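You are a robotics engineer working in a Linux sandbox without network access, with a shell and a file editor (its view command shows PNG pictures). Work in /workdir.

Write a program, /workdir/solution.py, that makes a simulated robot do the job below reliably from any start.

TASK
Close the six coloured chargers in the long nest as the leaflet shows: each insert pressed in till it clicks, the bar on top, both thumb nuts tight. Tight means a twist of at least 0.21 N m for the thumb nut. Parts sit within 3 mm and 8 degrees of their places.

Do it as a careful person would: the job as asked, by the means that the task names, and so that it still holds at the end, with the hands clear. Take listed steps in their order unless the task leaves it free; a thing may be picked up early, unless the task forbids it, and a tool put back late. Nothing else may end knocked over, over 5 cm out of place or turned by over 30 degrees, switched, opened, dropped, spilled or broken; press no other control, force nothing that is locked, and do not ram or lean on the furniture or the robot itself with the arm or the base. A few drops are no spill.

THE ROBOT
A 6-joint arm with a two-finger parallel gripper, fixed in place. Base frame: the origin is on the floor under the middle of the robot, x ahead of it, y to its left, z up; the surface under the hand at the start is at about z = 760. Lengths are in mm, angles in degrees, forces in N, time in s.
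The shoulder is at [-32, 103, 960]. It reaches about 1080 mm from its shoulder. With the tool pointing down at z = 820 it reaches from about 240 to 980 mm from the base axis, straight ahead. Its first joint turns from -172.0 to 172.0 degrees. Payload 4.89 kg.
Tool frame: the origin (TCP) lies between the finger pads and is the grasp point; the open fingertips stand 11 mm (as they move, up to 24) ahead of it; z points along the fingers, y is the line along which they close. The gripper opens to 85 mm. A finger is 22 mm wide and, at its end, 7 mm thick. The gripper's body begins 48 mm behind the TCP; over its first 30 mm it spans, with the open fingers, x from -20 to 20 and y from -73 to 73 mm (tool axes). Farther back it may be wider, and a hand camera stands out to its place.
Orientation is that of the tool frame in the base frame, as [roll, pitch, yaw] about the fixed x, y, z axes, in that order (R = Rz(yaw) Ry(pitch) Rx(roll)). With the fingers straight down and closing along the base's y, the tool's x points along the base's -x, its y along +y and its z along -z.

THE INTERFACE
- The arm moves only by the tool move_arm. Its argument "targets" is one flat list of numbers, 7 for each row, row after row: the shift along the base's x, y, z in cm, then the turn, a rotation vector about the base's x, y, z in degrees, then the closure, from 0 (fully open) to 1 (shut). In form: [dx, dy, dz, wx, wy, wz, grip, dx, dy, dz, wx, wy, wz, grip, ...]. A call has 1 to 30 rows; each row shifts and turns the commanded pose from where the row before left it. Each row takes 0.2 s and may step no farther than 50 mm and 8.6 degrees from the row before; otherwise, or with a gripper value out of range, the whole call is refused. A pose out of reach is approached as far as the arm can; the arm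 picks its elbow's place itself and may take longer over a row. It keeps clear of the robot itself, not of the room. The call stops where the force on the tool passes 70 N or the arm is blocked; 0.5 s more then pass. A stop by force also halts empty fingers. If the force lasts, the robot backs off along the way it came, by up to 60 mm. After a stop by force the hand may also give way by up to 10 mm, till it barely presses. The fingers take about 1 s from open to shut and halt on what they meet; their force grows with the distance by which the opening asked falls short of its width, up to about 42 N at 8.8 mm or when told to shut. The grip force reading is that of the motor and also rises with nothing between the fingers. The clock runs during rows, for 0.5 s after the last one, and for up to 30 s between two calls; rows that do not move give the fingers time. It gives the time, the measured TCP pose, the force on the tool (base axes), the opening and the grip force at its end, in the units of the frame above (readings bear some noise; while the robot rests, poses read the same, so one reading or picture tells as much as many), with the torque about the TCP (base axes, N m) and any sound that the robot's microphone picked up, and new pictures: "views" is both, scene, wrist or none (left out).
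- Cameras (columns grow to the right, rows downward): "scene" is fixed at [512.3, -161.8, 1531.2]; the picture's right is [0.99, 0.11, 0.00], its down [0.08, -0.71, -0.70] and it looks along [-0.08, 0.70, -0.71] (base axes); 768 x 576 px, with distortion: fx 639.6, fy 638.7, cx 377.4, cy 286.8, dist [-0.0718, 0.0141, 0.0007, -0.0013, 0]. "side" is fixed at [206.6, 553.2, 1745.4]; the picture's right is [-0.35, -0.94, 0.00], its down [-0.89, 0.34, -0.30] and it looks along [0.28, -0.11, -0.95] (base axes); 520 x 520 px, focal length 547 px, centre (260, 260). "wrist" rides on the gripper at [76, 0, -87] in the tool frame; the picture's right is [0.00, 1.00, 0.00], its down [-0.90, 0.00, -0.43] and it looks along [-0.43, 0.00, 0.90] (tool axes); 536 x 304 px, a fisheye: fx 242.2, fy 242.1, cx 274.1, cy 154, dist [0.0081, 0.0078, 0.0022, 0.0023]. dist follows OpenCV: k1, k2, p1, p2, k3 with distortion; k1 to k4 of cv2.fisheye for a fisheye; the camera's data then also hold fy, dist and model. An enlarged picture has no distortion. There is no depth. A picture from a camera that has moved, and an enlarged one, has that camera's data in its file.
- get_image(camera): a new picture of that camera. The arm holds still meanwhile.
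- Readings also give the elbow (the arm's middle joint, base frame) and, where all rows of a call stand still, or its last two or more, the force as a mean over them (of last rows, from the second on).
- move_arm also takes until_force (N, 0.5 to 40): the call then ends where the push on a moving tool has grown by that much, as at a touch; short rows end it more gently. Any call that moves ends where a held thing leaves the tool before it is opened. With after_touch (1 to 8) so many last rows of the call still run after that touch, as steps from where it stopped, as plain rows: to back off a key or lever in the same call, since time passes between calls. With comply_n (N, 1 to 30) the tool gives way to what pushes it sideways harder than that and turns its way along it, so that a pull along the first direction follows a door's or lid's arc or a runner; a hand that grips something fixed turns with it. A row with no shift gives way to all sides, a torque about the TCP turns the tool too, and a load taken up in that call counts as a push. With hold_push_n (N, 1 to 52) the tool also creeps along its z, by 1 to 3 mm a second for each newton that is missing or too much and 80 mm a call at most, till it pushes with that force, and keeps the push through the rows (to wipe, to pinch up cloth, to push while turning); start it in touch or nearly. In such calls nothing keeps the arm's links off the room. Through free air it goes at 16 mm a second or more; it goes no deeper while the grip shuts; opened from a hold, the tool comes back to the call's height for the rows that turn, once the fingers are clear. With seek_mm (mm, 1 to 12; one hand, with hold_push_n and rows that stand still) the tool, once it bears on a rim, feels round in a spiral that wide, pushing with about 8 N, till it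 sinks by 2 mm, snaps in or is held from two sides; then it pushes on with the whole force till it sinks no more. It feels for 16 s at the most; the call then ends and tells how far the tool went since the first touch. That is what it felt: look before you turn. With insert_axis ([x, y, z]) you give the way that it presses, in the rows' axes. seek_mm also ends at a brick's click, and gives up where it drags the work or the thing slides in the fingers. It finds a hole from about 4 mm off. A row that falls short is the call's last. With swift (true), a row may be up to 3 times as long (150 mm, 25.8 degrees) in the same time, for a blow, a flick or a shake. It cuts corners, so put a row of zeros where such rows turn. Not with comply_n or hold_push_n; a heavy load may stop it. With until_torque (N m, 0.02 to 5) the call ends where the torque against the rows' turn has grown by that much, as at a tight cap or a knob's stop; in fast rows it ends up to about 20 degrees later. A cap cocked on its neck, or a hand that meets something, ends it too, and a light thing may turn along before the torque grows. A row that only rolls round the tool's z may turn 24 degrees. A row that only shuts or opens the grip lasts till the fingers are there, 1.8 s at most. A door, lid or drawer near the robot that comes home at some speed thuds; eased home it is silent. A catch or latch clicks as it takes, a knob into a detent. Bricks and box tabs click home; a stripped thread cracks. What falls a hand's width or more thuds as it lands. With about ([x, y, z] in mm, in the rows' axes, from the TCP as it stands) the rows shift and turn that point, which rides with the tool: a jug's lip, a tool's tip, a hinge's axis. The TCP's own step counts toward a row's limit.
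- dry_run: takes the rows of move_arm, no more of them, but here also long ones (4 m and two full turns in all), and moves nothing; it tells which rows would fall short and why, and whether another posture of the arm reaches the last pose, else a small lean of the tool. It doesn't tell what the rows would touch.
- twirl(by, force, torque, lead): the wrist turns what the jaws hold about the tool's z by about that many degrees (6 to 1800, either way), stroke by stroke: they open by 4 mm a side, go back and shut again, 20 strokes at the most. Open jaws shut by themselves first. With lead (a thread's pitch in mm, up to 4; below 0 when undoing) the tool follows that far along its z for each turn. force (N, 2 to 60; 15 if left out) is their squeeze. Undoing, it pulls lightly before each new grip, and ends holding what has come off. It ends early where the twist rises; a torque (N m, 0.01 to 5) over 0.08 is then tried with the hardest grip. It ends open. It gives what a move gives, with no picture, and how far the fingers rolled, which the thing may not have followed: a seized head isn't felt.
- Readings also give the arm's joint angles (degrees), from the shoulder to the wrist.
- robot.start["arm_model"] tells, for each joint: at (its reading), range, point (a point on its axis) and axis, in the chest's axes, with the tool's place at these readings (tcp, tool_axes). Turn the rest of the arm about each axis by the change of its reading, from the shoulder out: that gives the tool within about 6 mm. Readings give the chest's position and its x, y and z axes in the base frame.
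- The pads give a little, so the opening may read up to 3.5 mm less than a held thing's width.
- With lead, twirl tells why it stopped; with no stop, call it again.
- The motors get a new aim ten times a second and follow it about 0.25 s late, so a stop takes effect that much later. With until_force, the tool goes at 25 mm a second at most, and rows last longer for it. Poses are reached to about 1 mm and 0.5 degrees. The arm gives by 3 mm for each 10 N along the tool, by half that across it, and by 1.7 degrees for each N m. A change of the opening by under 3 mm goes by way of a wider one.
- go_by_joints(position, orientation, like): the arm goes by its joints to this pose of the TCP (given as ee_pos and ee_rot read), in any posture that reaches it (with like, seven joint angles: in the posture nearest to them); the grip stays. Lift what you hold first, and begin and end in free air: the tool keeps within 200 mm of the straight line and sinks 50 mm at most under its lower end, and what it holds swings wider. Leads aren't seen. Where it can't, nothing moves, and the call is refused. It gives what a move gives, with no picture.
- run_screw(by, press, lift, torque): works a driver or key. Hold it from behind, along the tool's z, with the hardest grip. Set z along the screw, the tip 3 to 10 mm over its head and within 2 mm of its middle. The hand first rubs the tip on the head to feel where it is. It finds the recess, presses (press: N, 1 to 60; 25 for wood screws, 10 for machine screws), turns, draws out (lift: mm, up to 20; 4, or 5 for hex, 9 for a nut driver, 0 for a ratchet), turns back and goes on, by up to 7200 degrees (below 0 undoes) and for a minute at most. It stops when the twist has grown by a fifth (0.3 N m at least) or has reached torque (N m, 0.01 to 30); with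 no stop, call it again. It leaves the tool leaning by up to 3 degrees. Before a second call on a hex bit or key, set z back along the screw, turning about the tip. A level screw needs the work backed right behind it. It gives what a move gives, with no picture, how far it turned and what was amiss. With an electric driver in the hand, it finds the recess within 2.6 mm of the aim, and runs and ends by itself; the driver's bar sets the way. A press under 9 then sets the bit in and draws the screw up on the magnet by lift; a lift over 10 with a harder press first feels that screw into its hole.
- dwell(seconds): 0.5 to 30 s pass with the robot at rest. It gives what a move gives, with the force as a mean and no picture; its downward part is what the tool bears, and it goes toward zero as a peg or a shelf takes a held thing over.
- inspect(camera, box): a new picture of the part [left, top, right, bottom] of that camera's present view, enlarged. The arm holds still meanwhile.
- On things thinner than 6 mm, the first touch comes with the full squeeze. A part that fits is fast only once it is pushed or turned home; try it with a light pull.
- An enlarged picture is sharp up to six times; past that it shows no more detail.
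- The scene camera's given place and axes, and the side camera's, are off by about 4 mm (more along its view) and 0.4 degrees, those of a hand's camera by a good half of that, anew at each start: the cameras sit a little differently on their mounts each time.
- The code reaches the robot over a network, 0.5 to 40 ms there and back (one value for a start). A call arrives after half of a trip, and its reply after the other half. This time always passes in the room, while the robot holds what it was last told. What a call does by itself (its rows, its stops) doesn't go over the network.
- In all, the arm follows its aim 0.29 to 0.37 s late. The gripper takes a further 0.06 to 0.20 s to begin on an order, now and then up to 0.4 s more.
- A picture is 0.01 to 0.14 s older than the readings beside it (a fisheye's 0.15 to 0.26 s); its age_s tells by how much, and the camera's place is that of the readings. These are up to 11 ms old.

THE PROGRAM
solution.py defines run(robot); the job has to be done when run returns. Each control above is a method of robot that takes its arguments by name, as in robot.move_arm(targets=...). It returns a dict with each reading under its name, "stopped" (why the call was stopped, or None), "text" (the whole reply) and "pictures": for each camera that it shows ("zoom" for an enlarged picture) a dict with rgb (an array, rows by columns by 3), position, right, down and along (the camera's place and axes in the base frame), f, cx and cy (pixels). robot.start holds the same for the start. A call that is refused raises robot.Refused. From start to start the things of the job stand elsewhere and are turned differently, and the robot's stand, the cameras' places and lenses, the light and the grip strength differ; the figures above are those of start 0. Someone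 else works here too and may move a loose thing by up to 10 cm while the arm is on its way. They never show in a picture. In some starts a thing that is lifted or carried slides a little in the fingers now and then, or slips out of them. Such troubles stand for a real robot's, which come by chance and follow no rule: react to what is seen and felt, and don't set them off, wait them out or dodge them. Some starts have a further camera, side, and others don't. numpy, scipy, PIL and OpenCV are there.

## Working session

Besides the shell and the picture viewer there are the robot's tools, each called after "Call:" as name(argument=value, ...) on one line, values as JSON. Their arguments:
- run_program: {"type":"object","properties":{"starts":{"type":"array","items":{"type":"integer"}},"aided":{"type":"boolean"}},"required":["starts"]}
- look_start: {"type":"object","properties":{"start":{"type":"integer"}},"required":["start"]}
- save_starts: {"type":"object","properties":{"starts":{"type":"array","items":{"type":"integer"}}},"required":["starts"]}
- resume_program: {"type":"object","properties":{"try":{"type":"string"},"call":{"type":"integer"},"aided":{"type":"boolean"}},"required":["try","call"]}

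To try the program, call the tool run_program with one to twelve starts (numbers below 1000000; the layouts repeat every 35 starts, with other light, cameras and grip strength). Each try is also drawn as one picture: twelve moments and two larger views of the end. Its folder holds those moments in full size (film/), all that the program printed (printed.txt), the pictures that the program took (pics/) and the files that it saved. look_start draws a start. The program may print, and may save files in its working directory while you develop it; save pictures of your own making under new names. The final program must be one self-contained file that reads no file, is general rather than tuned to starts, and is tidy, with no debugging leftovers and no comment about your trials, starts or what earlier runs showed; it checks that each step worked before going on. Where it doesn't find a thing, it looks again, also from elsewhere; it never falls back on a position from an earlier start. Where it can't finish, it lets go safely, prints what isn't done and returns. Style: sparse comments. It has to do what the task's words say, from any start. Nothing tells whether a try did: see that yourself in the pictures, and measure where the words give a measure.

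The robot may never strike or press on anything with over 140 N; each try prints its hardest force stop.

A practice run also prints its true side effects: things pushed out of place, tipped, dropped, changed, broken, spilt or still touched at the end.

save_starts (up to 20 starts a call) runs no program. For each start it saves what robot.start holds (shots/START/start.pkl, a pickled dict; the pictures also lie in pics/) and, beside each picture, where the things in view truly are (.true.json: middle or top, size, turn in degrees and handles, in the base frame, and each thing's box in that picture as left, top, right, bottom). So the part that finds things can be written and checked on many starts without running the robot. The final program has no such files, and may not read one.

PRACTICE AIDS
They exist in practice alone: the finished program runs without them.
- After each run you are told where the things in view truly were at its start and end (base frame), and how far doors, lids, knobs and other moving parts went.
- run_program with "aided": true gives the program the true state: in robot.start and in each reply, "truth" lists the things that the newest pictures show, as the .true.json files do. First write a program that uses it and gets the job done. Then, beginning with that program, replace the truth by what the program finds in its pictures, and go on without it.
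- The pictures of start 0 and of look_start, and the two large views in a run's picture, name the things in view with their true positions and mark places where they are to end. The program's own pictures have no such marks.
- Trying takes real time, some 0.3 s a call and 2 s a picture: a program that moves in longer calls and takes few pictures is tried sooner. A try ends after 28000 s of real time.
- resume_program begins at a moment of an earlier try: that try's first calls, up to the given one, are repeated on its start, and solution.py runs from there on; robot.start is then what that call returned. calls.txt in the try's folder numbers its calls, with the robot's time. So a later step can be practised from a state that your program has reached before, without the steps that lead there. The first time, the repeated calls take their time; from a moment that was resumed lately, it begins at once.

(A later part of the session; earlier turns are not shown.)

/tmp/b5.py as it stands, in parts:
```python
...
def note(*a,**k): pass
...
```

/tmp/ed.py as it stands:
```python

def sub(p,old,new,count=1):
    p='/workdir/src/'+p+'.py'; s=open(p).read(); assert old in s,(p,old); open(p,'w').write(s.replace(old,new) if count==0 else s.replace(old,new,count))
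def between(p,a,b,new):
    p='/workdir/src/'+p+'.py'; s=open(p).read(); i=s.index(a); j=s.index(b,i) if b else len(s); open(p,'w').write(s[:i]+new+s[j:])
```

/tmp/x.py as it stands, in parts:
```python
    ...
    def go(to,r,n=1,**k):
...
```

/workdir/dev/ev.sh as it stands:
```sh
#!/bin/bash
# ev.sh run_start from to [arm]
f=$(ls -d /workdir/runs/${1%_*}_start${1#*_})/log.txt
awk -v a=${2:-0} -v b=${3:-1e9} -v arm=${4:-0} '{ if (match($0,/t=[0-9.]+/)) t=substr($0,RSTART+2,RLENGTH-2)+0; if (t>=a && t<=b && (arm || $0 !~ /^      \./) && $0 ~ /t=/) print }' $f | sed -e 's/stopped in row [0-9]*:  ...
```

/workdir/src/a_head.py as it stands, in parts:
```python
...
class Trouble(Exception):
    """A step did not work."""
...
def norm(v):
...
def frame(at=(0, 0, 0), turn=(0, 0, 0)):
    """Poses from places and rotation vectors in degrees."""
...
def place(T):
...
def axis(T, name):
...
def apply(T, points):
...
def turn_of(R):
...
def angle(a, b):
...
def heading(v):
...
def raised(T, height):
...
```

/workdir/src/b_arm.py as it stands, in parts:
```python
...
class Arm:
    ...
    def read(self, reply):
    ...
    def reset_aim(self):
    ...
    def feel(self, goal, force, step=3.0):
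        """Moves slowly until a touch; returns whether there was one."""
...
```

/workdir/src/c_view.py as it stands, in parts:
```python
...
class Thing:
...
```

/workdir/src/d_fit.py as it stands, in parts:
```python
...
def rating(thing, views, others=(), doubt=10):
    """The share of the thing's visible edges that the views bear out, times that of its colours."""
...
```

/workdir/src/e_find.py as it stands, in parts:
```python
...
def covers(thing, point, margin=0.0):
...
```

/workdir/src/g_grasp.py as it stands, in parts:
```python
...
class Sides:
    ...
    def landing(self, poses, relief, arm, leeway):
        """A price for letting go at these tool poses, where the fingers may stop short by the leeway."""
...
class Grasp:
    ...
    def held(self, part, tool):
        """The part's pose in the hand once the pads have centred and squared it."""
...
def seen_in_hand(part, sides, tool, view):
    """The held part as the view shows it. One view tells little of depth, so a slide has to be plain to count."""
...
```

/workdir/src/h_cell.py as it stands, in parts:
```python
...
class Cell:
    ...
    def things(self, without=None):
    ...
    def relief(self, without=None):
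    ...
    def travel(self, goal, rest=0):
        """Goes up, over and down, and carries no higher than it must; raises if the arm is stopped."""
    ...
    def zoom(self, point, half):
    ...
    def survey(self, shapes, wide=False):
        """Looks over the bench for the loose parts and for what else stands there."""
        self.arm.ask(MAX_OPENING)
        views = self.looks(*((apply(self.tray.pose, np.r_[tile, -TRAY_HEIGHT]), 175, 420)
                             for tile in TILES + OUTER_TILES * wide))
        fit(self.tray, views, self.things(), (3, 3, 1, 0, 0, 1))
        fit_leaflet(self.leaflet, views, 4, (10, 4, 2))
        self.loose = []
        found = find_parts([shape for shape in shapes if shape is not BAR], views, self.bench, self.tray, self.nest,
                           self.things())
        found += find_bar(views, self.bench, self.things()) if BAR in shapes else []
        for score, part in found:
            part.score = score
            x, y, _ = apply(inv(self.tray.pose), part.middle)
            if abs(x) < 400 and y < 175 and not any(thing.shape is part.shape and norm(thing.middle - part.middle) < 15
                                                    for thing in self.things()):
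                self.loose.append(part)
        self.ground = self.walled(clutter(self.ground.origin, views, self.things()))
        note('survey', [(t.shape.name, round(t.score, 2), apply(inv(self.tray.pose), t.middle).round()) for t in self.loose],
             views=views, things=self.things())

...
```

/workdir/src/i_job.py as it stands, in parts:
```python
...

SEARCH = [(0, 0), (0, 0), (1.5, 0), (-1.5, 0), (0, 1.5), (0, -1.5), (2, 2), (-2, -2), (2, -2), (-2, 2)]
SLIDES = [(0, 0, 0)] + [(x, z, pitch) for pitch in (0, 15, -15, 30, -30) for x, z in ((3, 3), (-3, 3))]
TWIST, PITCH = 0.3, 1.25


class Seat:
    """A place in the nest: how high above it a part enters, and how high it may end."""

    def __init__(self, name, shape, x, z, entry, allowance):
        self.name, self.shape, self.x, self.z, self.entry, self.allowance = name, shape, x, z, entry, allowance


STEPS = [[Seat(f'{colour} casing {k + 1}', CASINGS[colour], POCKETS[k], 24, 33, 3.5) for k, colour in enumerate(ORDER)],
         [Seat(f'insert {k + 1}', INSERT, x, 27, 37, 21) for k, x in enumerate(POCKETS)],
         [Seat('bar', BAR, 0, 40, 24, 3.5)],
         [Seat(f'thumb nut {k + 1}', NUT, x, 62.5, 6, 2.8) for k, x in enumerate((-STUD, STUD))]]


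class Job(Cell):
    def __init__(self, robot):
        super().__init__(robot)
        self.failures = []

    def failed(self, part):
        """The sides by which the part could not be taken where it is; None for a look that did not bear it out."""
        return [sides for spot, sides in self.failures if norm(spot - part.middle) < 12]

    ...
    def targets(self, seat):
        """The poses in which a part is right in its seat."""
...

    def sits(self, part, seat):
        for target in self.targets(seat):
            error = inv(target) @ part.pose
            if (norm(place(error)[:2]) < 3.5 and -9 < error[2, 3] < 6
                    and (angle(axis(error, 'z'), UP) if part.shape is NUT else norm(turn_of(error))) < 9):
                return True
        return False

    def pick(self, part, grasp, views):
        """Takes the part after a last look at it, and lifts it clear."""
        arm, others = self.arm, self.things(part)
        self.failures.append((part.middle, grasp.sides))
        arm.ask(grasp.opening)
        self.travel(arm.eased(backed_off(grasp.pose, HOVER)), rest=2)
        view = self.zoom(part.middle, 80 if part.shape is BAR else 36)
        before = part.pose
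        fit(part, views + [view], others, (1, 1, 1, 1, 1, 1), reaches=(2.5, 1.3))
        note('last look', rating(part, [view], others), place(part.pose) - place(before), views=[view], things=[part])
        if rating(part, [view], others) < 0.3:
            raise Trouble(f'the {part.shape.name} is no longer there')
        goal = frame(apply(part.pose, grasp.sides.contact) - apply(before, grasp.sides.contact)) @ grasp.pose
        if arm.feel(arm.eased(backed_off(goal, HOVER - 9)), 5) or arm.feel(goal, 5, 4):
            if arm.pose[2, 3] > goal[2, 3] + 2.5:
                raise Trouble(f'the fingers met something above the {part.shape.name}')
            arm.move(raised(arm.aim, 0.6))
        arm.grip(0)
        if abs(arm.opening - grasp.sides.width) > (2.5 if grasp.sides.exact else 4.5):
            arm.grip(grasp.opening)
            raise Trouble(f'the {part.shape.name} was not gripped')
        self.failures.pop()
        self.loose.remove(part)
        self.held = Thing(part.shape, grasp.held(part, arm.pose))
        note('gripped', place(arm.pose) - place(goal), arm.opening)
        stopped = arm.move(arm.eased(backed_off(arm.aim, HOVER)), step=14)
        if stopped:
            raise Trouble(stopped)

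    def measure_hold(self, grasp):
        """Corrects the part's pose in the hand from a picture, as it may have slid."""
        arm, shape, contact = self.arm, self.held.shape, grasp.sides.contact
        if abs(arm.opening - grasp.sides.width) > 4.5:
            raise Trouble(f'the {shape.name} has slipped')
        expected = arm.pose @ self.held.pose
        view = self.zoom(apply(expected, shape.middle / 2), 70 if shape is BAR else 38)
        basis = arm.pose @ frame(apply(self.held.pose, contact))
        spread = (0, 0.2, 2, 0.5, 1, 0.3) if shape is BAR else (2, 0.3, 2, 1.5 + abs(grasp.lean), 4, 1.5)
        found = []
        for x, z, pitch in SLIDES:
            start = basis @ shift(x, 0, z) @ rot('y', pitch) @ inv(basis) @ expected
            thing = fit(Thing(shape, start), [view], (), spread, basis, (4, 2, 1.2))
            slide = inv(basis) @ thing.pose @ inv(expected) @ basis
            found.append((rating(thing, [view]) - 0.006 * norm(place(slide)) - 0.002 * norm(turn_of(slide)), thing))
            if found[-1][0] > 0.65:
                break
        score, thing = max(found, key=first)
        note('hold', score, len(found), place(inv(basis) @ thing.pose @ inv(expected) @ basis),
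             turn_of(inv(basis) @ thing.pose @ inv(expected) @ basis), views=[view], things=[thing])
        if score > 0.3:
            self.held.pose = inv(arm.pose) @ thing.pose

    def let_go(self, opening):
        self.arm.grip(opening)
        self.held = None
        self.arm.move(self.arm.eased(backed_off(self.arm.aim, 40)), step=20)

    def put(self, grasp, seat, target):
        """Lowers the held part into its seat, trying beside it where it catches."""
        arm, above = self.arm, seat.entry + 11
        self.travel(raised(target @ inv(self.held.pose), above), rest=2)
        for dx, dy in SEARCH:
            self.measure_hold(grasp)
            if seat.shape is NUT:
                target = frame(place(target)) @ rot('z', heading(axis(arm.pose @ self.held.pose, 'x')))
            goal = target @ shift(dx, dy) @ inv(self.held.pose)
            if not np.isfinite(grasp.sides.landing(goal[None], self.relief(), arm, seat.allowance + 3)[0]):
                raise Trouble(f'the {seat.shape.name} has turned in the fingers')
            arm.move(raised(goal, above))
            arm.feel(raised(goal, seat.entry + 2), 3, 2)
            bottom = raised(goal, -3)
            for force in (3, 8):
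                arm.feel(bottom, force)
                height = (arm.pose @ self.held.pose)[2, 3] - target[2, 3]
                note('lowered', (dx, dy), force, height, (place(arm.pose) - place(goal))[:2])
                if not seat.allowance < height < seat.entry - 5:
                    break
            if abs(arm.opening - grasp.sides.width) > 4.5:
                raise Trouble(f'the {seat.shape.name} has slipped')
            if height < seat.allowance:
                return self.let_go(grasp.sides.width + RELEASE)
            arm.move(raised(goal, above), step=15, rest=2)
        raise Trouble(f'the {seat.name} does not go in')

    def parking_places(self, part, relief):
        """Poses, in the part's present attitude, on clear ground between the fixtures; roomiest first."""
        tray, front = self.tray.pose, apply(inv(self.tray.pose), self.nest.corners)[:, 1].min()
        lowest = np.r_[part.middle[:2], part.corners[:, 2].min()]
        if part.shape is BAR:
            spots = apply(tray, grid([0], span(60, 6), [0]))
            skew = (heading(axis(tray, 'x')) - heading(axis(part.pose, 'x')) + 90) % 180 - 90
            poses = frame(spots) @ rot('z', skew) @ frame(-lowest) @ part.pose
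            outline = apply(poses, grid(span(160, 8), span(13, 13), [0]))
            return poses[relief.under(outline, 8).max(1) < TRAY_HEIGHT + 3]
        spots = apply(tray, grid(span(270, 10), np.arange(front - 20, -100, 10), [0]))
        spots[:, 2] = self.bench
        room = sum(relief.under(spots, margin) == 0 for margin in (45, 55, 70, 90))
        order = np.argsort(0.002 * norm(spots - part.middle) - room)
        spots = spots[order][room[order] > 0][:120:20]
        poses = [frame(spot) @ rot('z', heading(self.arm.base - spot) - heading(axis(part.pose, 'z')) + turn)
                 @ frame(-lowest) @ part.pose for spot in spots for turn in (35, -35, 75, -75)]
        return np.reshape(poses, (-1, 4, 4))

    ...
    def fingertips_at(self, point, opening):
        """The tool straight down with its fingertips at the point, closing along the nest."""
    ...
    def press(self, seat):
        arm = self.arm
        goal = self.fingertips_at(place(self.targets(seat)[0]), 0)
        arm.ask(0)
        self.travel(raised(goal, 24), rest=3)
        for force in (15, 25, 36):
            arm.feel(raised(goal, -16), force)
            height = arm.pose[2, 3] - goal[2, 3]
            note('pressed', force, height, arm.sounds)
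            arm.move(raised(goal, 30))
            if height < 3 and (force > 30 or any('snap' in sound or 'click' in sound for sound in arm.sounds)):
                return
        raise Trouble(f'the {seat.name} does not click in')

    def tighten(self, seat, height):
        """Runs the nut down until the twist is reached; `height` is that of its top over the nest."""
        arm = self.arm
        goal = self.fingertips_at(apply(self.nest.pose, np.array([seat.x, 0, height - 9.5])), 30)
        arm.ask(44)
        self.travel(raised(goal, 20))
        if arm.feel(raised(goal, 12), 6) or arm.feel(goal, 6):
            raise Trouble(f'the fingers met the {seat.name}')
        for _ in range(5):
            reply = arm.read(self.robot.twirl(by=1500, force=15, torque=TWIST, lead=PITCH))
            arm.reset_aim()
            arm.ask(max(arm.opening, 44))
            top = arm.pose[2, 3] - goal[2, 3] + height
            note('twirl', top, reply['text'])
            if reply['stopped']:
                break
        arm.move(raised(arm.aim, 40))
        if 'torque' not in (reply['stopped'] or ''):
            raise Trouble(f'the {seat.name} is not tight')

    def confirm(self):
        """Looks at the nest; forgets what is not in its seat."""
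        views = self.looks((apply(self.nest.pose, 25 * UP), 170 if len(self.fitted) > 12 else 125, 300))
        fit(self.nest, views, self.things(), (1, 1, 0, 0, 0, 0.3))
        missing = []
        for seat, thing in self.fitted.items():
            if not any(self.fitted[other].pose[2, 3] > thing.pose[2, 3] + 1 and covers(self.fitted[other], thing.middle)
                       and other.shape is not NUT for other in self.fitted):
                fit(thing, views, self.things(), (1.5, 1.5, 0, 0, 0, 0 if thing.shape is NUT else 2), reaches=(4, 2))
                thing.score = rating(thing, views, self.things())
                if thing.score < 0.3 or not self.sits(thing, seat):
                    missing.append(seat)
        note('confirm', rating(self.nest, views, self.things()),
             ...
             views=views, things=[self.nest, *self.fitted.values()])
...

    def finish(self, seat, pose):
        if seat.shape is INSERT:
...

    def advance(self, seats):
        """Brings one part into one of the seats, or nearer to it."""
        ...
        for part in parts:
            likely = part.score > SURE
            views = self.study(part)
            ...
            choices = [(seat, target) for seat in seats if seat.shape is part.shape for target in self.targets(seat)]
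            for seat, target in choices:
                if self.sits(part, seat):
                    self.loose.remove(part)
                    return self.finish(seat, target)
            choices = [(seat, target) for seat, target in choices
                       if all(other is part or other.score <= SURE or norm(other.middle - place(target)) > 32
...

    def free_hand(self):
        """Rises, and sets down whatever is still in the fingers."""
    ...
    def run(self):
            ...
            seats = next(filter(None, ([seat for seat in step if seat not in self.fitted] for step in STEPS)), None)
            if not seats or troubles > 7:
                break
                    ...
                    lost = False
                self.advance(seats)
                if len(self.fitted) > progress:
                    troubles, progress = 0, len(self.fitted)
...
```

View /tmp/m1.jpg

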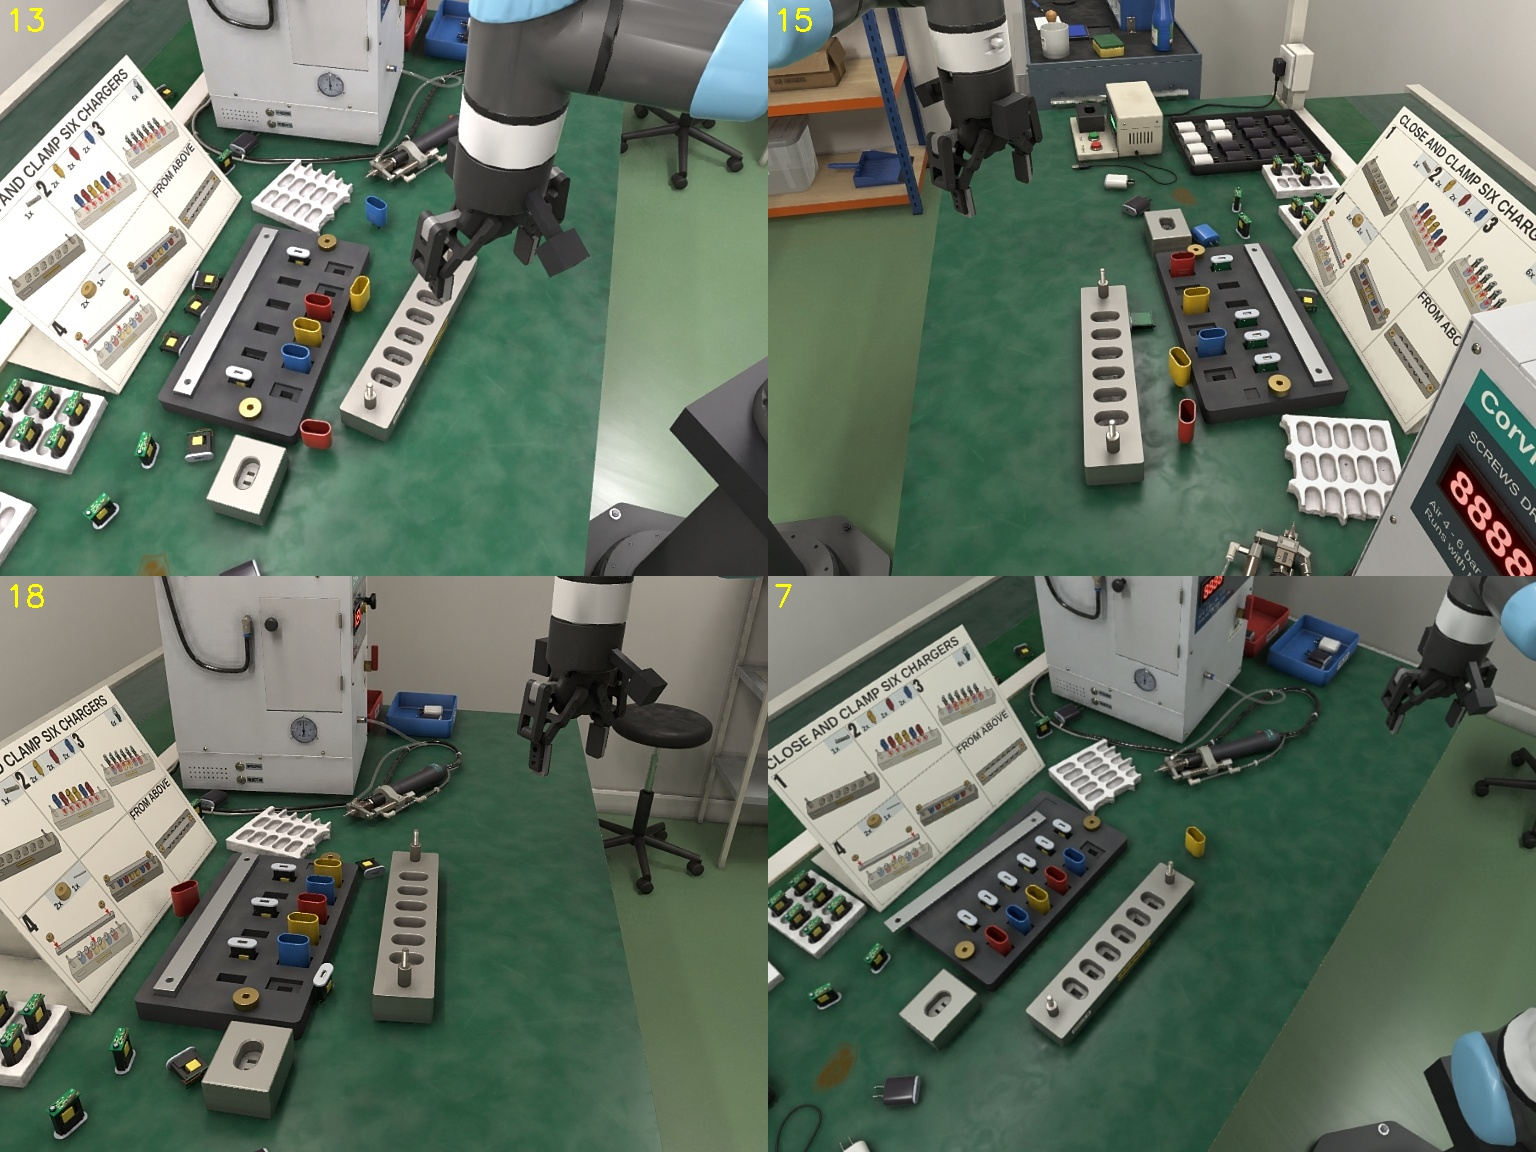

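```bash
cd /workdir; cat > /tmp/e.py <<'E'
exec(open('/tmp/ed.py').read())
between('i_job','SEARCH =','TWIST,','SEARCH = [(0, 0), (0, 0), (2, 0), (-2, 0), (4, 0), (-4, 0), (0, 1.5), (0, -1.5)]\n')
between('i_job','    def measure_hold','    def let_go','''    def check_grip(self, grasp):
        if abs(self.arm.opening - grasp.sides.width) > 4.5:
            raise Trouble(f'the {self.held.shape.name} has slipped')

    def measure_hold(self, grasp):
        """Corrects the part's pose in the hand from a picture, as it may have slid."""
        self.check_grip(grasp)
        tool, shape = self.arm.pose, self.held.shape
        view = self.zoom(apply(tool @ self.held.pose, shape.middle / 2), 70 if shape is BAR else 38)
        seen = seen_in_hand(Thing(shape, tool @ self.held.pose), grasp.sides, tool, view)
        note('hold', rating(seen, [view]), apply(inv(tool), apply(seen.pose, grasp.sides.contact)) - apply(self.held.pose, grasp.sides.contact), turn_of(inv(tool) @ seen.pose @ inv(self.held.pose)), views=[view], things=[seen])
        self.held.pose = inv(tool) @ seen.pose

''')
between('i_job','    def put(self','    def parking_places','''    def put(self, grasp, seat, target):
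        """Lowers the held part into its seat, trying beside it where it catches."""
        arm, above = self.arm, seat.entry + 11
        self.travel(raised(target @ inv(self.held.pose), above), rest=2)
        for along, across in SEARCH:
            self.measure_hold(grasp)
            if seat.shape is NUT:
                target = frame(place(target)) @ rot('z', heading(axis(arm.pose @ self.held.pose, 'x')))
            closing = axis(arm.pose, 'y')
            goal = frame(along * np.cross(closing, UP) + across * closing) @ target @ inv(self.held.pose)
            if not np.isfinite(grasp.sides.landing(goal[None], self.relief(), arm, seat.allowance + 3)[0]):
                raise Trouble(f'the {seat.shape.name} has turned in the fingers')
            arm.move(raised(goal, above))
            arm.feel(raised(goal, seat.entry + 2), 3, 2)
            for force in (3, 8):
                arm.feel(raised(goal, -3), force)
                height = (arm.pose @ self.held.pose)[2, 3] - target[2, 3]
                note('lowered', (along, across), force, height, (place(arm.pose) - place(goal))[:2])
                if not seat.allowance < height < seat.begun:
                    break
            self.check_grip(grasp)
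            if height < seat.allowance and (seat.shape is not NUT or self.on_stud()):
                return self.let_go(grasp.sides.width + RELEASE)
            arm.move(raised(goal, above), step=15, rest=2)
        raise Trouble(f'the {seat.name} does not go in')

    def on_stud(self):
        """Feels round with the nut until the stud holds it from the sides."""
        felt = self.arm.send([self.arm.aim] * 2, hold_push_n=5, seek_mm=5, insert_axis=[0, 0, -1])
        self.arm.reset_aim()
        note('seek', felt)
        return 'two sides' in (felt or '')

''')
between('i_job','class Seat:','class Job','''class Seat:
    """A place in the nest, and the heights over it at which a part enters, is surely in, and may be let go."""

    def __init__(self, name, shape, x, z, heights):
        self.name, self.shape, self.x, self.z = name, shape, x, z
        self.entry, self.begun, self.allowance = heights


STEPS = [[Seat(f'{colour} casing {k + 1}', CASINGS[colour], POCKETS[k], 24, (33, 10, 3.5)) for k, colour in enumerate(ORDER)],
         [Seat(f'insert {k + 1}', INSERT, x, 27, (37, 25, 21)) for k, x in enumerate(POCKETS)],
         [Seat('bar', BAR, 0, 40, (24, 21, 3.5))],
         [Seat(f'thumb nut {k + 1}', NUT, x, 56, (13, 0, 15)) for k, x in enumerate((-STUD, STUD))]]


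''')
between('i_job','    def sits(','    def pick(','''    def sits(self, part, seat):
        error = inv(self.targets(seat)[0]) @ part.pose
        skew = 0 if part.shape is NUT else (heading(axis(error, 'x')) + 90) % 180 - 90
        return (norm(place(error)[:2]) < 3.5 and -4 < error[2, 3] < seat.allowance
                and angle(axis(error, 'z'), UP) < 9 and abs(skew) < 9)

''')
sub('i_job',"if rating(part, [view], others) < 0.3:","if rating(part, [view], others) < 0.2:")
between('i_job',"            if height < 3 and (force","        raise Trouble(f'the {seat.name} does not click in')","""            if height < -4:
                break
            if height < 3 and (force > 30 or any('snap' in sound or 'click' in sound for sound in arm.sounds)):
                return
""")
between('i_job','    def tighten(','    def confirm(','''    def tighten(self, seat, height):
        """Runs the nut down until the twist is reached; `height` is that of the nut over its seat."""
        arm = self.arm
        goal = self.fingertips_at(place(self.targets(seat)[0]) + (height - 8.5) * UP, 30)
        arm.ask(44)
        self.travel(raised(goal, 20))
        if arm.feel(raised(goal, 12), 6) or arm.feel(goal, 6):
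            raise Trouble(f'the fingers met the {seat.name}')
        for _ in range(5):
            reply = arm.read(self.robot.twirl(by=1500, force=15, torque=TWIST, lead=PITCH))
            arm.reset_aim()
            arm.ask(max(arm.opening, 44))
            note('twirl', arm.pose[2, 3] - goal[2, 3] + height, reply['text'])
            if reply['stopped']:
                break
        arm.move(raised(arm.aim, 40))
        if 'torque' not in (reply['stopped'] or ''):
            raise Trouble(f'the {seat.name} is not tight')

''')
between('i_job','    def finish(','    def advance(','''    def finish(self, seat, pose, height):
        if seat.shape is INSERT:
            self.press(seat)
        elif seat.shape is NUT:
            self.tighten(seat, height)
        self.fitted[seat] = Thing(seat.shape, pose)
        self.confirm()

''')
sub('i_job',"""            for seat, target in choices:
                if self.sits(part, seat):
                    self.loose.remove(part)
                    return self.finish(seat, target)
""","""            for seat, target in sorted(choices, key=lambda choice: norm(turn_of(inv(choice[1]) @ part.pose))):
                if self.sits(part, seat):
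                    self.loose.remove(part)
                    return self.finish(seat, target, part.pose[2, 3] - target[2, 3])
""")
sub('i_job',"        self.finish(seat, target)\n","        self.finish(seat, target, NUT_RUN)\n")
sub('i_job',"TWIST, PITCH = 0.3, 1.25","TWIST, PITCH, NUT_RUN = 0.3, 1.25, 8.0")
sub('i_job',"likely = part.score > SURE","likely = part.score > 0.55 and not self.failed(part)")
sub('i_job',"170 if len(self.fitted) > 12 else 125, 300","165, 300")
sub('h_cell',"""            if abs(x) < 400 and y < 175 and not any(thing.shape is part.shape and norm(thing.middle - part.middle) < 15
                                                    for thing in self.things()):
""","""            empty_pocket = (part.shape is INSERT and len(self.fitted) < len(ORDER) and covers(self.nest, part.middle)
                            and axis(part.pose, 'z')[2] > 0.5)
            known = any(thing.shape is part.shape and norm(thing.middle - part.middle) < 15 for thing in self.things())
            if abs(x) < 400 and y < 175 and not empty_pocket and not known:
""")
sub('i_job',"""                self.advance(seats)
""","""                if not seats:
                    return self.check_nuts()
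                self.advance(seats)
""")
sub('i_job',"if not seats or troubles > 7:","if troubles > 7:")
sub('i_job',"    def free_hand(self):",'''    def check_nuts(self):
        """Tries the nuts once more, as each may have eased the other."""
        for seat in STEPS[-1]:
            self.finish(seat, self.fitted.pop(seat).pose, 0)

    def free_hand(self):''')
E
python3 /tmp/e.py; cat > dev/e13.py <<'E'
STEPS[0][:] = []; STEPS[1][:] = []
_put = Job.put
_k = [0]
def put(self, grasp, seat, target):
    if seat.shape is NUT:
        _k[0] += 1
        target = frame([(0, 0, 0), (2.0, -2.0, 0)][_k[0] % 2]) @ target
    return _put(self, grasp, seat, target)
Job.put = put
_send = Arm.send
def send(self, poses, **o):
    if 'seek_mm' not in o: return _send(self, poses, **o)
    move = self.robot.move_arm
    class P:
        def move_arm(s, **k):
            r = move(**k); note('SEEK', r['text'].replace('\n', ' | ')); return r
    r, self.robot = self.robot, P()
    try: return _send(self, poses, **o)
    finally: self.robot = r
Arm.send = send
E
python3 dev/build.py e13
```

```text
1628 lines
```

Call:
run_program(starts=[0,5,7,15,18], aided=true)

```text
start 0: the program ran to its end; ended at 584 s after 120 calls; force stops 0; side effects: none; picture: runs/022_start0/film.png
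truly, at the start (base frame, mm): closing nest middle [338.0, 483.0, 806.0], turned -26.0 degrees; blue casing middle [703.0, 316.0, 788.0], turned 126.0 degrees; red casing middle [439.0, 712.0, 788.0], turned -119.0 degrees; yellow casing middle [515.0, 516.0, 793.0], turned 45.0 degrees; yellow casing middle [612.0, 419.0, 793.0], turned 45.0 degrees; blue casing middle [482.0, 549.0, 793.0], turned 45.0 degrees; red casing middle [547.0, 484.0, 793.0], turned 45.0 degrees; clamp bar middle [624.0, 593.0, 792.0], turned -45.0 degrees; power insert middle [669.0, 649.0, 767.0], turned 144.0 degrees; power insert middle [529.0, 595.0, 789.0], turned 45.0 degrees; power insert middle [561.0, 563.0, 789.0], turned 45.0 degrees; power insert middle [595.0, 343.0, 767.0], turned 38.0 degrees; power insert middle [626.0, 498.0, 789.0], turned 45.0 degrees; power insert middle [659.0, 465.0, 789.0], turned 45.0 degrees; thumb nut middle [414.0, 590.0, 796.0], turned 100.0 degrees; thumb nut middle [665.0, 413.0, 793.0], turned -45.0 degrees
truly, at the end (base frame, mm): closing nest middle [338.0, 482.0, 806.0], turned -26.0 degrees; blue casing middle [703.0, 316.0, 788.0], turned 126.0 degrees; red casing middle [439.0, 712.0, 788.0], turned -119.0 degrees; yellow casing middle [515.0, 516.0, 793.0], turned 45.0 degrees; yellow casing middle [612.0, 419.0, 793.0], turned 45.0 degrees; blue casing middle [482.0, 549.0, 793.0], turned 45.0 degrees; red casing middle [547.0, 484.0, 793.0], turned 45.0 degrees; clamp bar middle [338.0, 482.0, 835.0], turned 154.0 degrees; power insert middle [669.0, 649.0, 767.0], turned 144.0 degrees; power insert middle [529.0, 595.0, 789.0], turned 45.0 degrees; power insert middle [561.0, 563.0, 789.0], turned 45.0 degrees; power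 insert middle [595.0, 343.0, 767.0], turned 38.0 degrees; power insert middle [626.0, 498.0, 789.0], turned 45.0 degrees; power insert middle [659.0, 465.0, 789.0], turned 45.0 degrees; thumb nut middle [466.0, 421.0, 849.0], turned -73.0 degrees; thumb nut middle [210.0, 544.0, 849.0], turned -106.0 degrees
Done: six chargers closed and clamped.

start 5: the program ran to its end; ended at 575 s after 117 calls; force stops 0; side effects: none; picture: runs/022_start5/film.png
truly, at the start (base frame, mm): closing nest middle [489.0, 420.0, 806.0], turned -47.0 degrees; blue casing middle [607.0, 478.0, 793.0], turned 46.0 degrees; red casing middle [671.0, 702.0, 788.0], turned -42.0 degrees; yellow casing middle [541.0, 542.0, 793.0], turned 46.0 degrees; yellow casing middle [640.0, 446.0, 793.0], turned 46.0 degrees; blue casing middle [508.0, 574.0, 793.0], turned 46.0 degrees; red casing middle [574.0, 510.0, 793.0], turned 46.0 degrees; clamp bar middle [649.0, 621.0, 792.0], turned -44.0 degrees; power insert middle [521.0, 654.0, 789.0], turned 46.0 degrees; power insert middle [706.0, 642.0, 767.0], turned 135.0 degrees; power insert middle [587.0, 590.0, 789.0], turned 46.0 degrees; power insert middle [620.0, 558.0, 789.0], turned 46.0 degrees; power insert middle [781.0, 585.0, 779.0], turned 77.0 degrees; power insert middle [672.0, 366.0, 767.0], turned 112.0 degrees; thumb nut middle [468.0, 659.0, 793.0], turned -44.0 degrees; thumb nut middle [440.0, 616.0, 796.0], turned -17.0 degrees
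truly, at the end (base frame, mm): closing nest middle [489.0, 420.0, 806.0], turned -47.0 degrees; blue casing middle [607.0, 478.0, 793.0], turned 46.0 degrees; red casing middle [671.0, 702.0, 788.0], turned -42.0 degrees; yellow casing middle [541.0, 542.0, 793.0], turned 46.0 degrees; yellow casing middle [640.0, 446.0, 793.0], turned 46.0 degrees; blue casing middle [508.0, 574.0, 793.0], turned 46.0 degrees; red casing middle [574.0, 510.0, 793.0], turned 46.0 degrees; clamp bar middle [488.0, 421.0, 835.0], turned 133.0 degrees; power insert middle [521.0, 654.0, 789.0], turned 46.0 degrees; power insert middle [706.0, 642.0, 767.0], turned 135.0 degrees; power insert middle [587.0, 590.0, 789.0], turned 46.0 degrees; power insert middle [620.0, 558.0, 789.0], turned 46.0 degrees; power insert middle [781.0, 585.0, 779.0], turned 77.0 degrees; power insert middle [672.0, 366.0, 767.0], turned 112.0 degrees; thumb nut middle [392.0, 524.0, 849.0], turned -123.0 degrees; thumb nut middle [586.0, 317.0, 849.0], turned -148.0 degrees
Done: six chargers closed and clamped.

start 7: the program ran to its end; ended at 576 s after 113 calls; force stops 0; side effects: none; picture: runs/022_start7/film.png
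truly, at the start (base frame, mm): closing nest middle [418.0, 546.0, 806.0], turned -46.0 degrees; blue casing middle [580.0, 593.0, 793.0], turned 45.0 degrees; red casing middle [449.0, 723.0, 793.0], turned 45.0 degrees; yellow casing middle [515.0, 658.0, 793.0], turned 45.0 degrees; yellow casing middle [593.0, 384.0, 788.0], turned 26.0 degrees; blue casing middle [482.0, 690.0, 793.0], turned 45.0 degrees; red casing middle [547.0, 625.0, 793.0], turned 45.0 degrees; clamp bar middle [601.0, 768.0, 794.0], turned 127.0 degrees; power insert middle [496.0, 770.0, 789.0], turned 45.0 degrees; power insert middle [529.0, 737.0, 789.0], turned 45.0 degrees; power insert middle [561.0, 705.0, 789.0], turned 45.0 degrees; power insert middle [594.0, 672.0, 789.0], turned 45.0 degrees; power insert middle [626.0, 639.0, 789.0], turned 45.0 degrees; power insert middle [659.0, 607.0, 789.0], turned 45.0 degrees; thumb nut middle [444.0, 775.0, 793.0], turned -45.0 degrees; thumb nut middle [664.0, 555.0, 793.0], turned -45.0 degrees
truly, at the end (base frame, mm): closing nest middle [418.0, 546.0, 806.0], turned -46.0 degrees; blue casing middle [580.0, 593.0, 793.0], turned 45.0 degrees; red casing middle [449.0, 723.0, 793.0], turned 45.0 degrees; yellow casing middle [515.0, 658.0, 793.0], turned 45.0 degrees; yellow casing middle [593.0, 384.0, 788.0], turned 26.0 degrees; blue casing middle [482.0, 690.0, 793.0], turned 45.0 degrees; red casing middle [547.0, 625.0, 793.0], turned 45.0 degrees; clamp bar middle [418.0, 547.0, 835.0], turned -46.0 degrees; power insert middle [496.0, 770.0, 789.0], turned 45.0 degrees; power insert middle [529.0, 737.0, 789.0], turned 45.0 degrees; power insert middle [561.0, 705.0, 789.0], turned 45.0 degrees; power insert middle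 [594.0, 672.0, 789.0], turned 45.0 degrees; power insert middle [626.0, 639.0, 789.0], turned 45.0 degrees; power insert middle [659.0, 607.0, 789.0], turned 45.0 degrees; thumb nut middle [320.0, 649.0, 849.0], turned 119.0 degrees; thumb nut middle [516.0, 444.0, 849.0], turned -125.0 degrees
Done: six chargers closed and clamped.

start 15: the program ran to its end; ended at 444 s after 226 calls; force stops 0; side effects: none; picture: runs/022_start15/film.png
truly, at the start (base frame, mm): closing nest middle [588.0, 445.0, 806.0], turned -50.0 degrees; blue casing middle [686.0, 557.0, 793.0], turned 45.0 degrees; red casing middle [556.0, 687.0, 793.0], turned 45.0 degrees; yellow casing middle [621.0, 622.0, 793.0], turned 45.0 degrees; yellow casing middle [670.0, 498.0, 788.0], turned 150.0 degrees; blue casing middle [528.0, 820.0, 770.0], turned -117.0 degrees; red casing middle [727.0, 424.0, 788.0], turned 121.0 degrees; clamp bar middle [730.0, 699.0, 792.0], turned -45.0 degrees; power insert middle [602.0, 734.0, 789.0], turned 45.0 degrees; power insert middle [556.0, 571.0, 767.0], turned 132.0 degrees; power insert middle [747.0, 761.0, 767.0], turned -154.0 degrees; power insert middle [700.0, 636.0, 789.0], turned 45.0 degrees; power insert middle [733.0, 604.0, 789.0], turned 45.0 degrees; power insert middle [765.0, 571.0, 789.0], turned 45.0 degrees; thumb nut middle [550.0, 740.0, 793.0], turned -45.0 degrees; thumb nut middle [798.0, 543.0, 796.0], turned 28.0 degrees
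truly, at the end (base frame, mm): closing nest middle [588.0, 445.0, 806.0], turned -50.0 degrees; blue casing middle [686.0, 557.0, 793.0], turned 45.0 degrees; red casing middle [556.0, 687.0, 793.0], turned 45.0 degrees; yellow casing middle [621.0, 622.0, 793.0], turned 45.0 degrees; yellow casing middle [670.0, 498.0, 788.0], turned 150.0 degrees; blue casing middle [528.0, 820.0, 770.0], turned -117.0 degrees; red casing middle [727.0, 424.0, 788.0], turned 121.0 degrees; clamp bar middle [730.0, 699.0, 792.0], turned -45.0 degrees; power insert middle [602.0, 734.0, 789.0], turned 45.0 degrees; power insert middle [556.0, 571.0, 767.0], turned 132.0 degrees; power insert middle [747.0, 761.0, 767.0], turned -154.0 degrees; power insert middle [700.0, 636.0, 789.0], turned 45.0 degrees; power insert middle [733.0, 604.0, 789.0], turned 45.0 degrees; power insert middle [765.0, 571.0, 789.0], turned 45.0 degrees; thumb nut middle [550.0, 740.0, 793.0], turned -45.0 degrees; thumb nut middle [798.0, 543.0, 796.0], turned 28.0 degrees
Looking again: no bar was found that can be taken
Looking again: no bar was found that can be taken
Looking again: no bar was found that can be taken
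Looking again: no bar was found that can be taken
Looking again: no bar was found that can be taken
Looking again: no bar was found that can be taken
Looking again: no bar was found that can be taken
Looking again: no bar was found that can be taken
Not done: bar, thumb nut 1, thumb nut 2

start 18: the program ran to its end; ended at 1112 s after 505 calls; force stops 0; side effects: none; picture: runs/022_start18/film.png
truly, at the start (base frame, mm): closing nest middle [643.0, 416.0, 806.0], turned -40.0 degrees; blue casing middle [757.0, 486.0, 793.0], turned 45.0 degrees; red casing middle [854.0, 645.0, 788.0], turned 99.0 degrees; yellow casing middle [692.0, 552.0, 793.0], turned 45.0 degrees; yellow casing middle [789.0, 454.0, 793.0], turned 45.0 degrees; blue casing middle [659.0, 584.0, 793.0], turned 45.0 degrees; red casing middle [724.0, 519.0, 793.0], turned 45.0 degrees; clamp bar middle [801.0, 629.0, 792.0], turned -45.0 degrees; power insert middle [586.0, 755.0, 767.0], turned 100.0 degrees; power insert middle [706.0, 631.0, 789.0], turned 45.0 degrees; power insert middle [609.0, 573.0, 779.0], turned 125.0 degrees; power insert middle [771.0, 566.0, 789.0], turned 45.0 degrees; power insert middle [818.0, 361.0, 767.0], turned -99.0 degrees; power insert middle [836.0, 501.0, 789.0], turned 45.0 degrees; thumb nut middle [621.0, 669.0, 793.0], turned -45.0 degrees; thumb nut middle [827.0, 426.0, 796.0], turned -132.0 degrees
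truly, at the end (base frame, mm): closing nest middle [643.0, 416.0, 806.0], turned -40.0 degrees; blue casing middle [757.0, 486.0, 793.0], turned 45.0 degrees; red casing middle [854.0, 645.0, 788.0], turned 99.0 degrees; yellow casing middle [692.0, 552.0, 793.0], turned 45.0 degrees; yellow casing middle [789.0, 454.0, 793.0], turned 45.0 degrees; blue casing middle [659.0, 584.0, 793.0], turned 45.0 degrees; red casing middle [724.0, 519.0, 793.0], turned 45.0 degrees; clamp bar middle [642.0, 417.0, 835.0], turned 140.0 degrees; power insert middle [586.0, 755.0, 767.0], turned 100.0 degrees; power insert middle [706.0, 631.0, 789.0], turned 45.0 degrees; power insert middle [609.0, 572.0, 779.0], turned 125.0 degrees; power insert middle [771.0, 566.0, 789.0], turned 45.0 degrees; power insert middle [818.0, 361.0, 767.0], turned -99.0 degrees; power insert middle [836.0, 501.0, 789.0], turned 45.0 degrees; thumb nut middle [535.0, 508.0, 849.0], turned -76.0 degrees; thumb nut middle [827.0, 426.0, 796.0], turned -132.0 degrees
Looking again: no bar was found that can be taken
Looking again: no bar was found that can be taken
Looking again: no bar was found that can be taken
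Looking again: no bar was found that can be taken
Looking again: no bar was found that can be taken
Looking again: no bar was found that can be taken
Looking again: no thumb nut was found that can be taken
Looking again: no thumb nut was found that can be taken
Looking again: no thumb nut was found that can be taken
Looking again: no thumb nut was found that can be taken
Looking again: no thumb nut was found that can be taken
Looking again: no thumb nut was found that can be taken
Looking again: no thumb nut was found that can be taken
Looking again: no thumb nut was found that can be taken
Not done: thumb nut 2
```

```bash
cd /workdir; for s in 0 5 7; do echo == $s; W=1500 dev/ev.sh 022_$s 60 | grep -v -E "study|last look|gripped" | sed -e 's/| joint angles.*joints allow[^|]*//' -e 's/| chest position[^|]*| chest axes[^|]*//' -e 's/ee_rot[^|]*|//' -e 's/| moment.*finger_force[^|]*//'| cut -c1-330; done
```

```text
== 0
t=75 [006] hold 0.78 [-0. 0. 0.42] [-0. -0.09 0.08] | truth clamp bar [-0.42 -0.27 -2.28] yaw 154.0 tilt 0
t=79 lowered (0, 0) 3 21.28 [0.34 0.2 ]
t=80 [007] hold 0.81 [-0. -0.09 0.19] [ 0.02 -0.1 0.1 ] | truth clamp bar [-0.7 0.24 -2.07] yaw 154.0 tilt 0
t=84 lowered (0, 0) 3 20.59 [0.37 0.13]
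t=87 lowered (0, 0) 8 -2.41 [-0.63 0.03]
t=91 [008] confirm 0.89 [('bar
t=99 direct thumb nut 1 0 0.16 0.53 0.0 41.7
t=113 [011] hold 0.93 [ 0.07 -0.2 0.05] [-0.36 -0.23 -0.09] | truth thumb nut [ 0.09 0.04 -0.19] yaw -71.0 tilt 1
t=118 lowered (0, 0) 3 11.27 [-0.05 -0.79]
t=118 SEEK time: 126.2 | ee_pos: [209.7, 544.3, 877.9] |  contact_force: [0.0, 1.7, 0.6] | mean force: [-1.0, -0.08, 3.99] | the tool went since the first touch: [-2.2, 2.2, -4.3] | stopped in row 2: it sank and bears again, or is held from two sides; the commanded pose is now the measured one
t=126 seek stopped in row 2: it sank and bears again, or is held from two sides; the commanded pose is now the measured one
t=202 twirl 5.85 time: 202.4
t=272 twirl 3.75 time: 271.8
t=311 twirl 3.45 time: 311.4
t=315 [012] confirm 0.89 [('ba
t=321 direct thumb nut 2 0 0.18 0.61 0.0 41.7
t=344 [015] hold 0.63 [ 0.17 -0.02 0.13] [-0.08 0.92 -0.25] | truth thumb nut [ 0.25 -0.37 -0.71] yaw -46.0 tilt 0
t=350 lowered (0, 0) 3 6.84 [-0.25 0.09]
t=350 SEEK time: 353.6 | ee_pos: [465.3, 421.5, 876.6] |  contact_force: [1.2, 1.0, -0.3] | mean force: [-0.15, -0.55, 4.13] | the tool went since the first touch: [0.0, 0.0, 0.0] | stopped in row 2: it sank and bears again, or is held from two sides; the commanded pose is now the measured one
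t=354 seek stopped in row 2: it sank and bears again, or is held from two sides; the commanded pose is now the measured one
t=432 twirl 3.75 time: 431.8
t=496 twirl 1.35 time: 496.5
t=532 twirl 1.05 time: 531.9
t=536 [016] confirm 0.9 [('bar
t=555 twirl 0.05 time: 554.7
t=559 [017] confirm 0.88 [('ba
t=578 twirl -0.45 time: 578.0
t=582 [018] confirm 0.88 [('ba
== 5
t=71 [006] hold 0.65 [-0. -0.05 -0.15] [ 0.01 -0.01 0.01] | truth clamp bar [ 0.92 -0.19 -1.73] yaw 133.0 tilt 1
t=75 lowered (0, 0) 3 22.79 [-0.53 0.08]
t=77 [007] hold 0.66 [-0. -0.06 -0.19] [ 0.01 0. -0. ] | truth clamp bar [ 0.44 -0.77 -1.64] yaw 133.0 tilt 1
t=82 lowered (0, 0) 3 8.78 [-0.09 -0.08]
t=83 lowered (0, 0) 8 -1.52 [-0.09 0.02]
t=88 [008] confirm 0.94 [('bar
t=95 direct thumb nut 1 0 0.14 0.48 0.0 41.7
t=109 [011] hold 0.88 [ 0.72 -0.29 -0.72] [-0.73 -1.21 -0.11] | truth thumb nut [-0.04 -0.53 -0.89] yaw -91.0 tilt 1
t=114 lowered (0, 0) 3 10.96 [ 0.1 -0.38]
t=114 SEEK time: 121.0 | ee_pos: [392.7, 525.5, 876.0] |  contact_force: [-0.2, 1.7, 1.0] | mean force: [-0.89, 0.35, 3.97] | the tool went since the first touch: [-2.0, 1.2, -4.6] | stopped in row 2: it sank and bears again, or is held from two sides; the commanded pose is now the measured one
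t=121 seek stopped in row 2: it sank and bears again, or is held from two sides; the commanded pose is now the measured one
t=196 twirl 6.2 time: 196.4
t=263 twirl 4.5 time: 262.8
t=300 twirl 4.7 time: 299.9
t=304 [012] confirm 0.93 [('ba
t=313 direct thumb nut 2 0 0.19 0.64 0.0 41.7
t=325 [015] hold 0.82 [ 0.04 -0.67 -0.01] [ 0.04 -1.36 0.1 ] | truth thumb nut [-0.62 -0.01 -0.72] yaw -70.0 tilt 1
t=330 lowered (0, 0) 3 8.19 [-0.5 -0.04]
t=330 SEEK time: 342.0 | ee_pos: [585.6, 315.7, 877.2] |  contact_force: [-0.6, 1.7, 0.3] | mean force: [0.6, -0.32, 3.93] | the tool went since the first touch: [-0.1, -0.3, 0.1] | stopped in row 2: it sank and bears again, or is held from two sides; the commanded pose is now the measured one
t=342 seek stopped in row 2: it sank and bears again, or is held from two sides; the commanded pose is now the measured one
t=421 twirl 6.1 time: 420.6
t=486 twirl 3.5 time: 486.0
t=523 twirl 2.6 time: 523.1
t=528 [016] confirm 0.94 [('ba
t=546 twirl 0.0 time: 546.0
t=550 [017] confirm 0.94 [('ba
t=569 twirl -0.3 time: 568.7
t=572 [018] confirm 0.93 [('ba
== 7
t=74 [006] hold 0.61 [-0. 0.06 -0.21] [-0.01 0.04 0.01] | truth clamp bar [ 0.31 -1.06 -2.73] yaw -47.0 tilt 6
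t=79 lowered (0, 0) 3 10.07 [ 0.11 -0.33]
t=81 lowered (0, 0) 8 -1.13 [ 0.31 -0.23]
t=87 [007] confirm 0.92 [('bar
t=96 direct thumb nut 1 0 0.07 0.22 0.0 41.7
t=111 [010] hold 0.71 [ 0.37 0.19 -0.99] [-0.17 0.21 -0.18] | truth thumb nut [-0.13 -1.16 -1.09] yaw 148.0 tilt 0
t=116 lowered (0, 0) 3 11.72 [ 0.1 -0.49]
t=116 SEEK time: 123.5 | ee_pos: [320.0, 648.2, 875.8] |  contact_force: [-0.8, 0.7, 0.1] | mean force: [-0.93, -0.32, 3.8] | the tool went since the first touch: [-1.9, 1.6, -4.5] | stopped in row 2: it sank and bears again, or is held from two sides; the commanded pose is now the measured one
t=124 seek stopped in row 2: it sank and bears again, or is held from two sides; the commanded pose is now the measured one
t=200 twirl 4.79 time: 199.8
t=266 twirl 2.69 time: 265.6
t=303 twirl 2.29 time: 303.3
t=307 [011] confirm 0.92 [('ba
t=317 direct thumb nut 2 0 0.06 0.2 0.0 41.7
t=333 [014] hold 0.89 [ 0.65 0.1 -0.71] [-0.17 -0.51 -0.09] | truth thumb nut [-1.14 -0.45 -1.21] yaw -92.0 tilt 0
t=338 lowered (0, 0) 3 6.79 [0.15 0.19]
t=338 SEEK time: 343.1 | ee_pos: [516.6, 444.5, 876.3] |  contact_force: [-0.9, 0.0, 1.1] | mean force: [-0.37, -0.21, 4.23] | the tool went since the first touch: [0.0, 0.0, 0.0] | stopped in row 2: it sank and bears again, or is held from two sides; the commanded pose is now the measured one
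t=343 seek stopped in row 2: it sank and bears again, or is held from two sides; the commanded pose is now the measured one
t=420 twirl 4.49 time: 419.7
t=487 twirl 3.79 time: 487.4
t=526 twirl 3.99 time: 526.4
t=530 [015] confirm 0.92 [('ba
t=548 twirl -0.51 time: 548.1
t=552 [016] confirm 0.92 [('ba
t=570 twirl 0.19 time: 569.8
t=573 [017] confirm 0.92 [('ba
```

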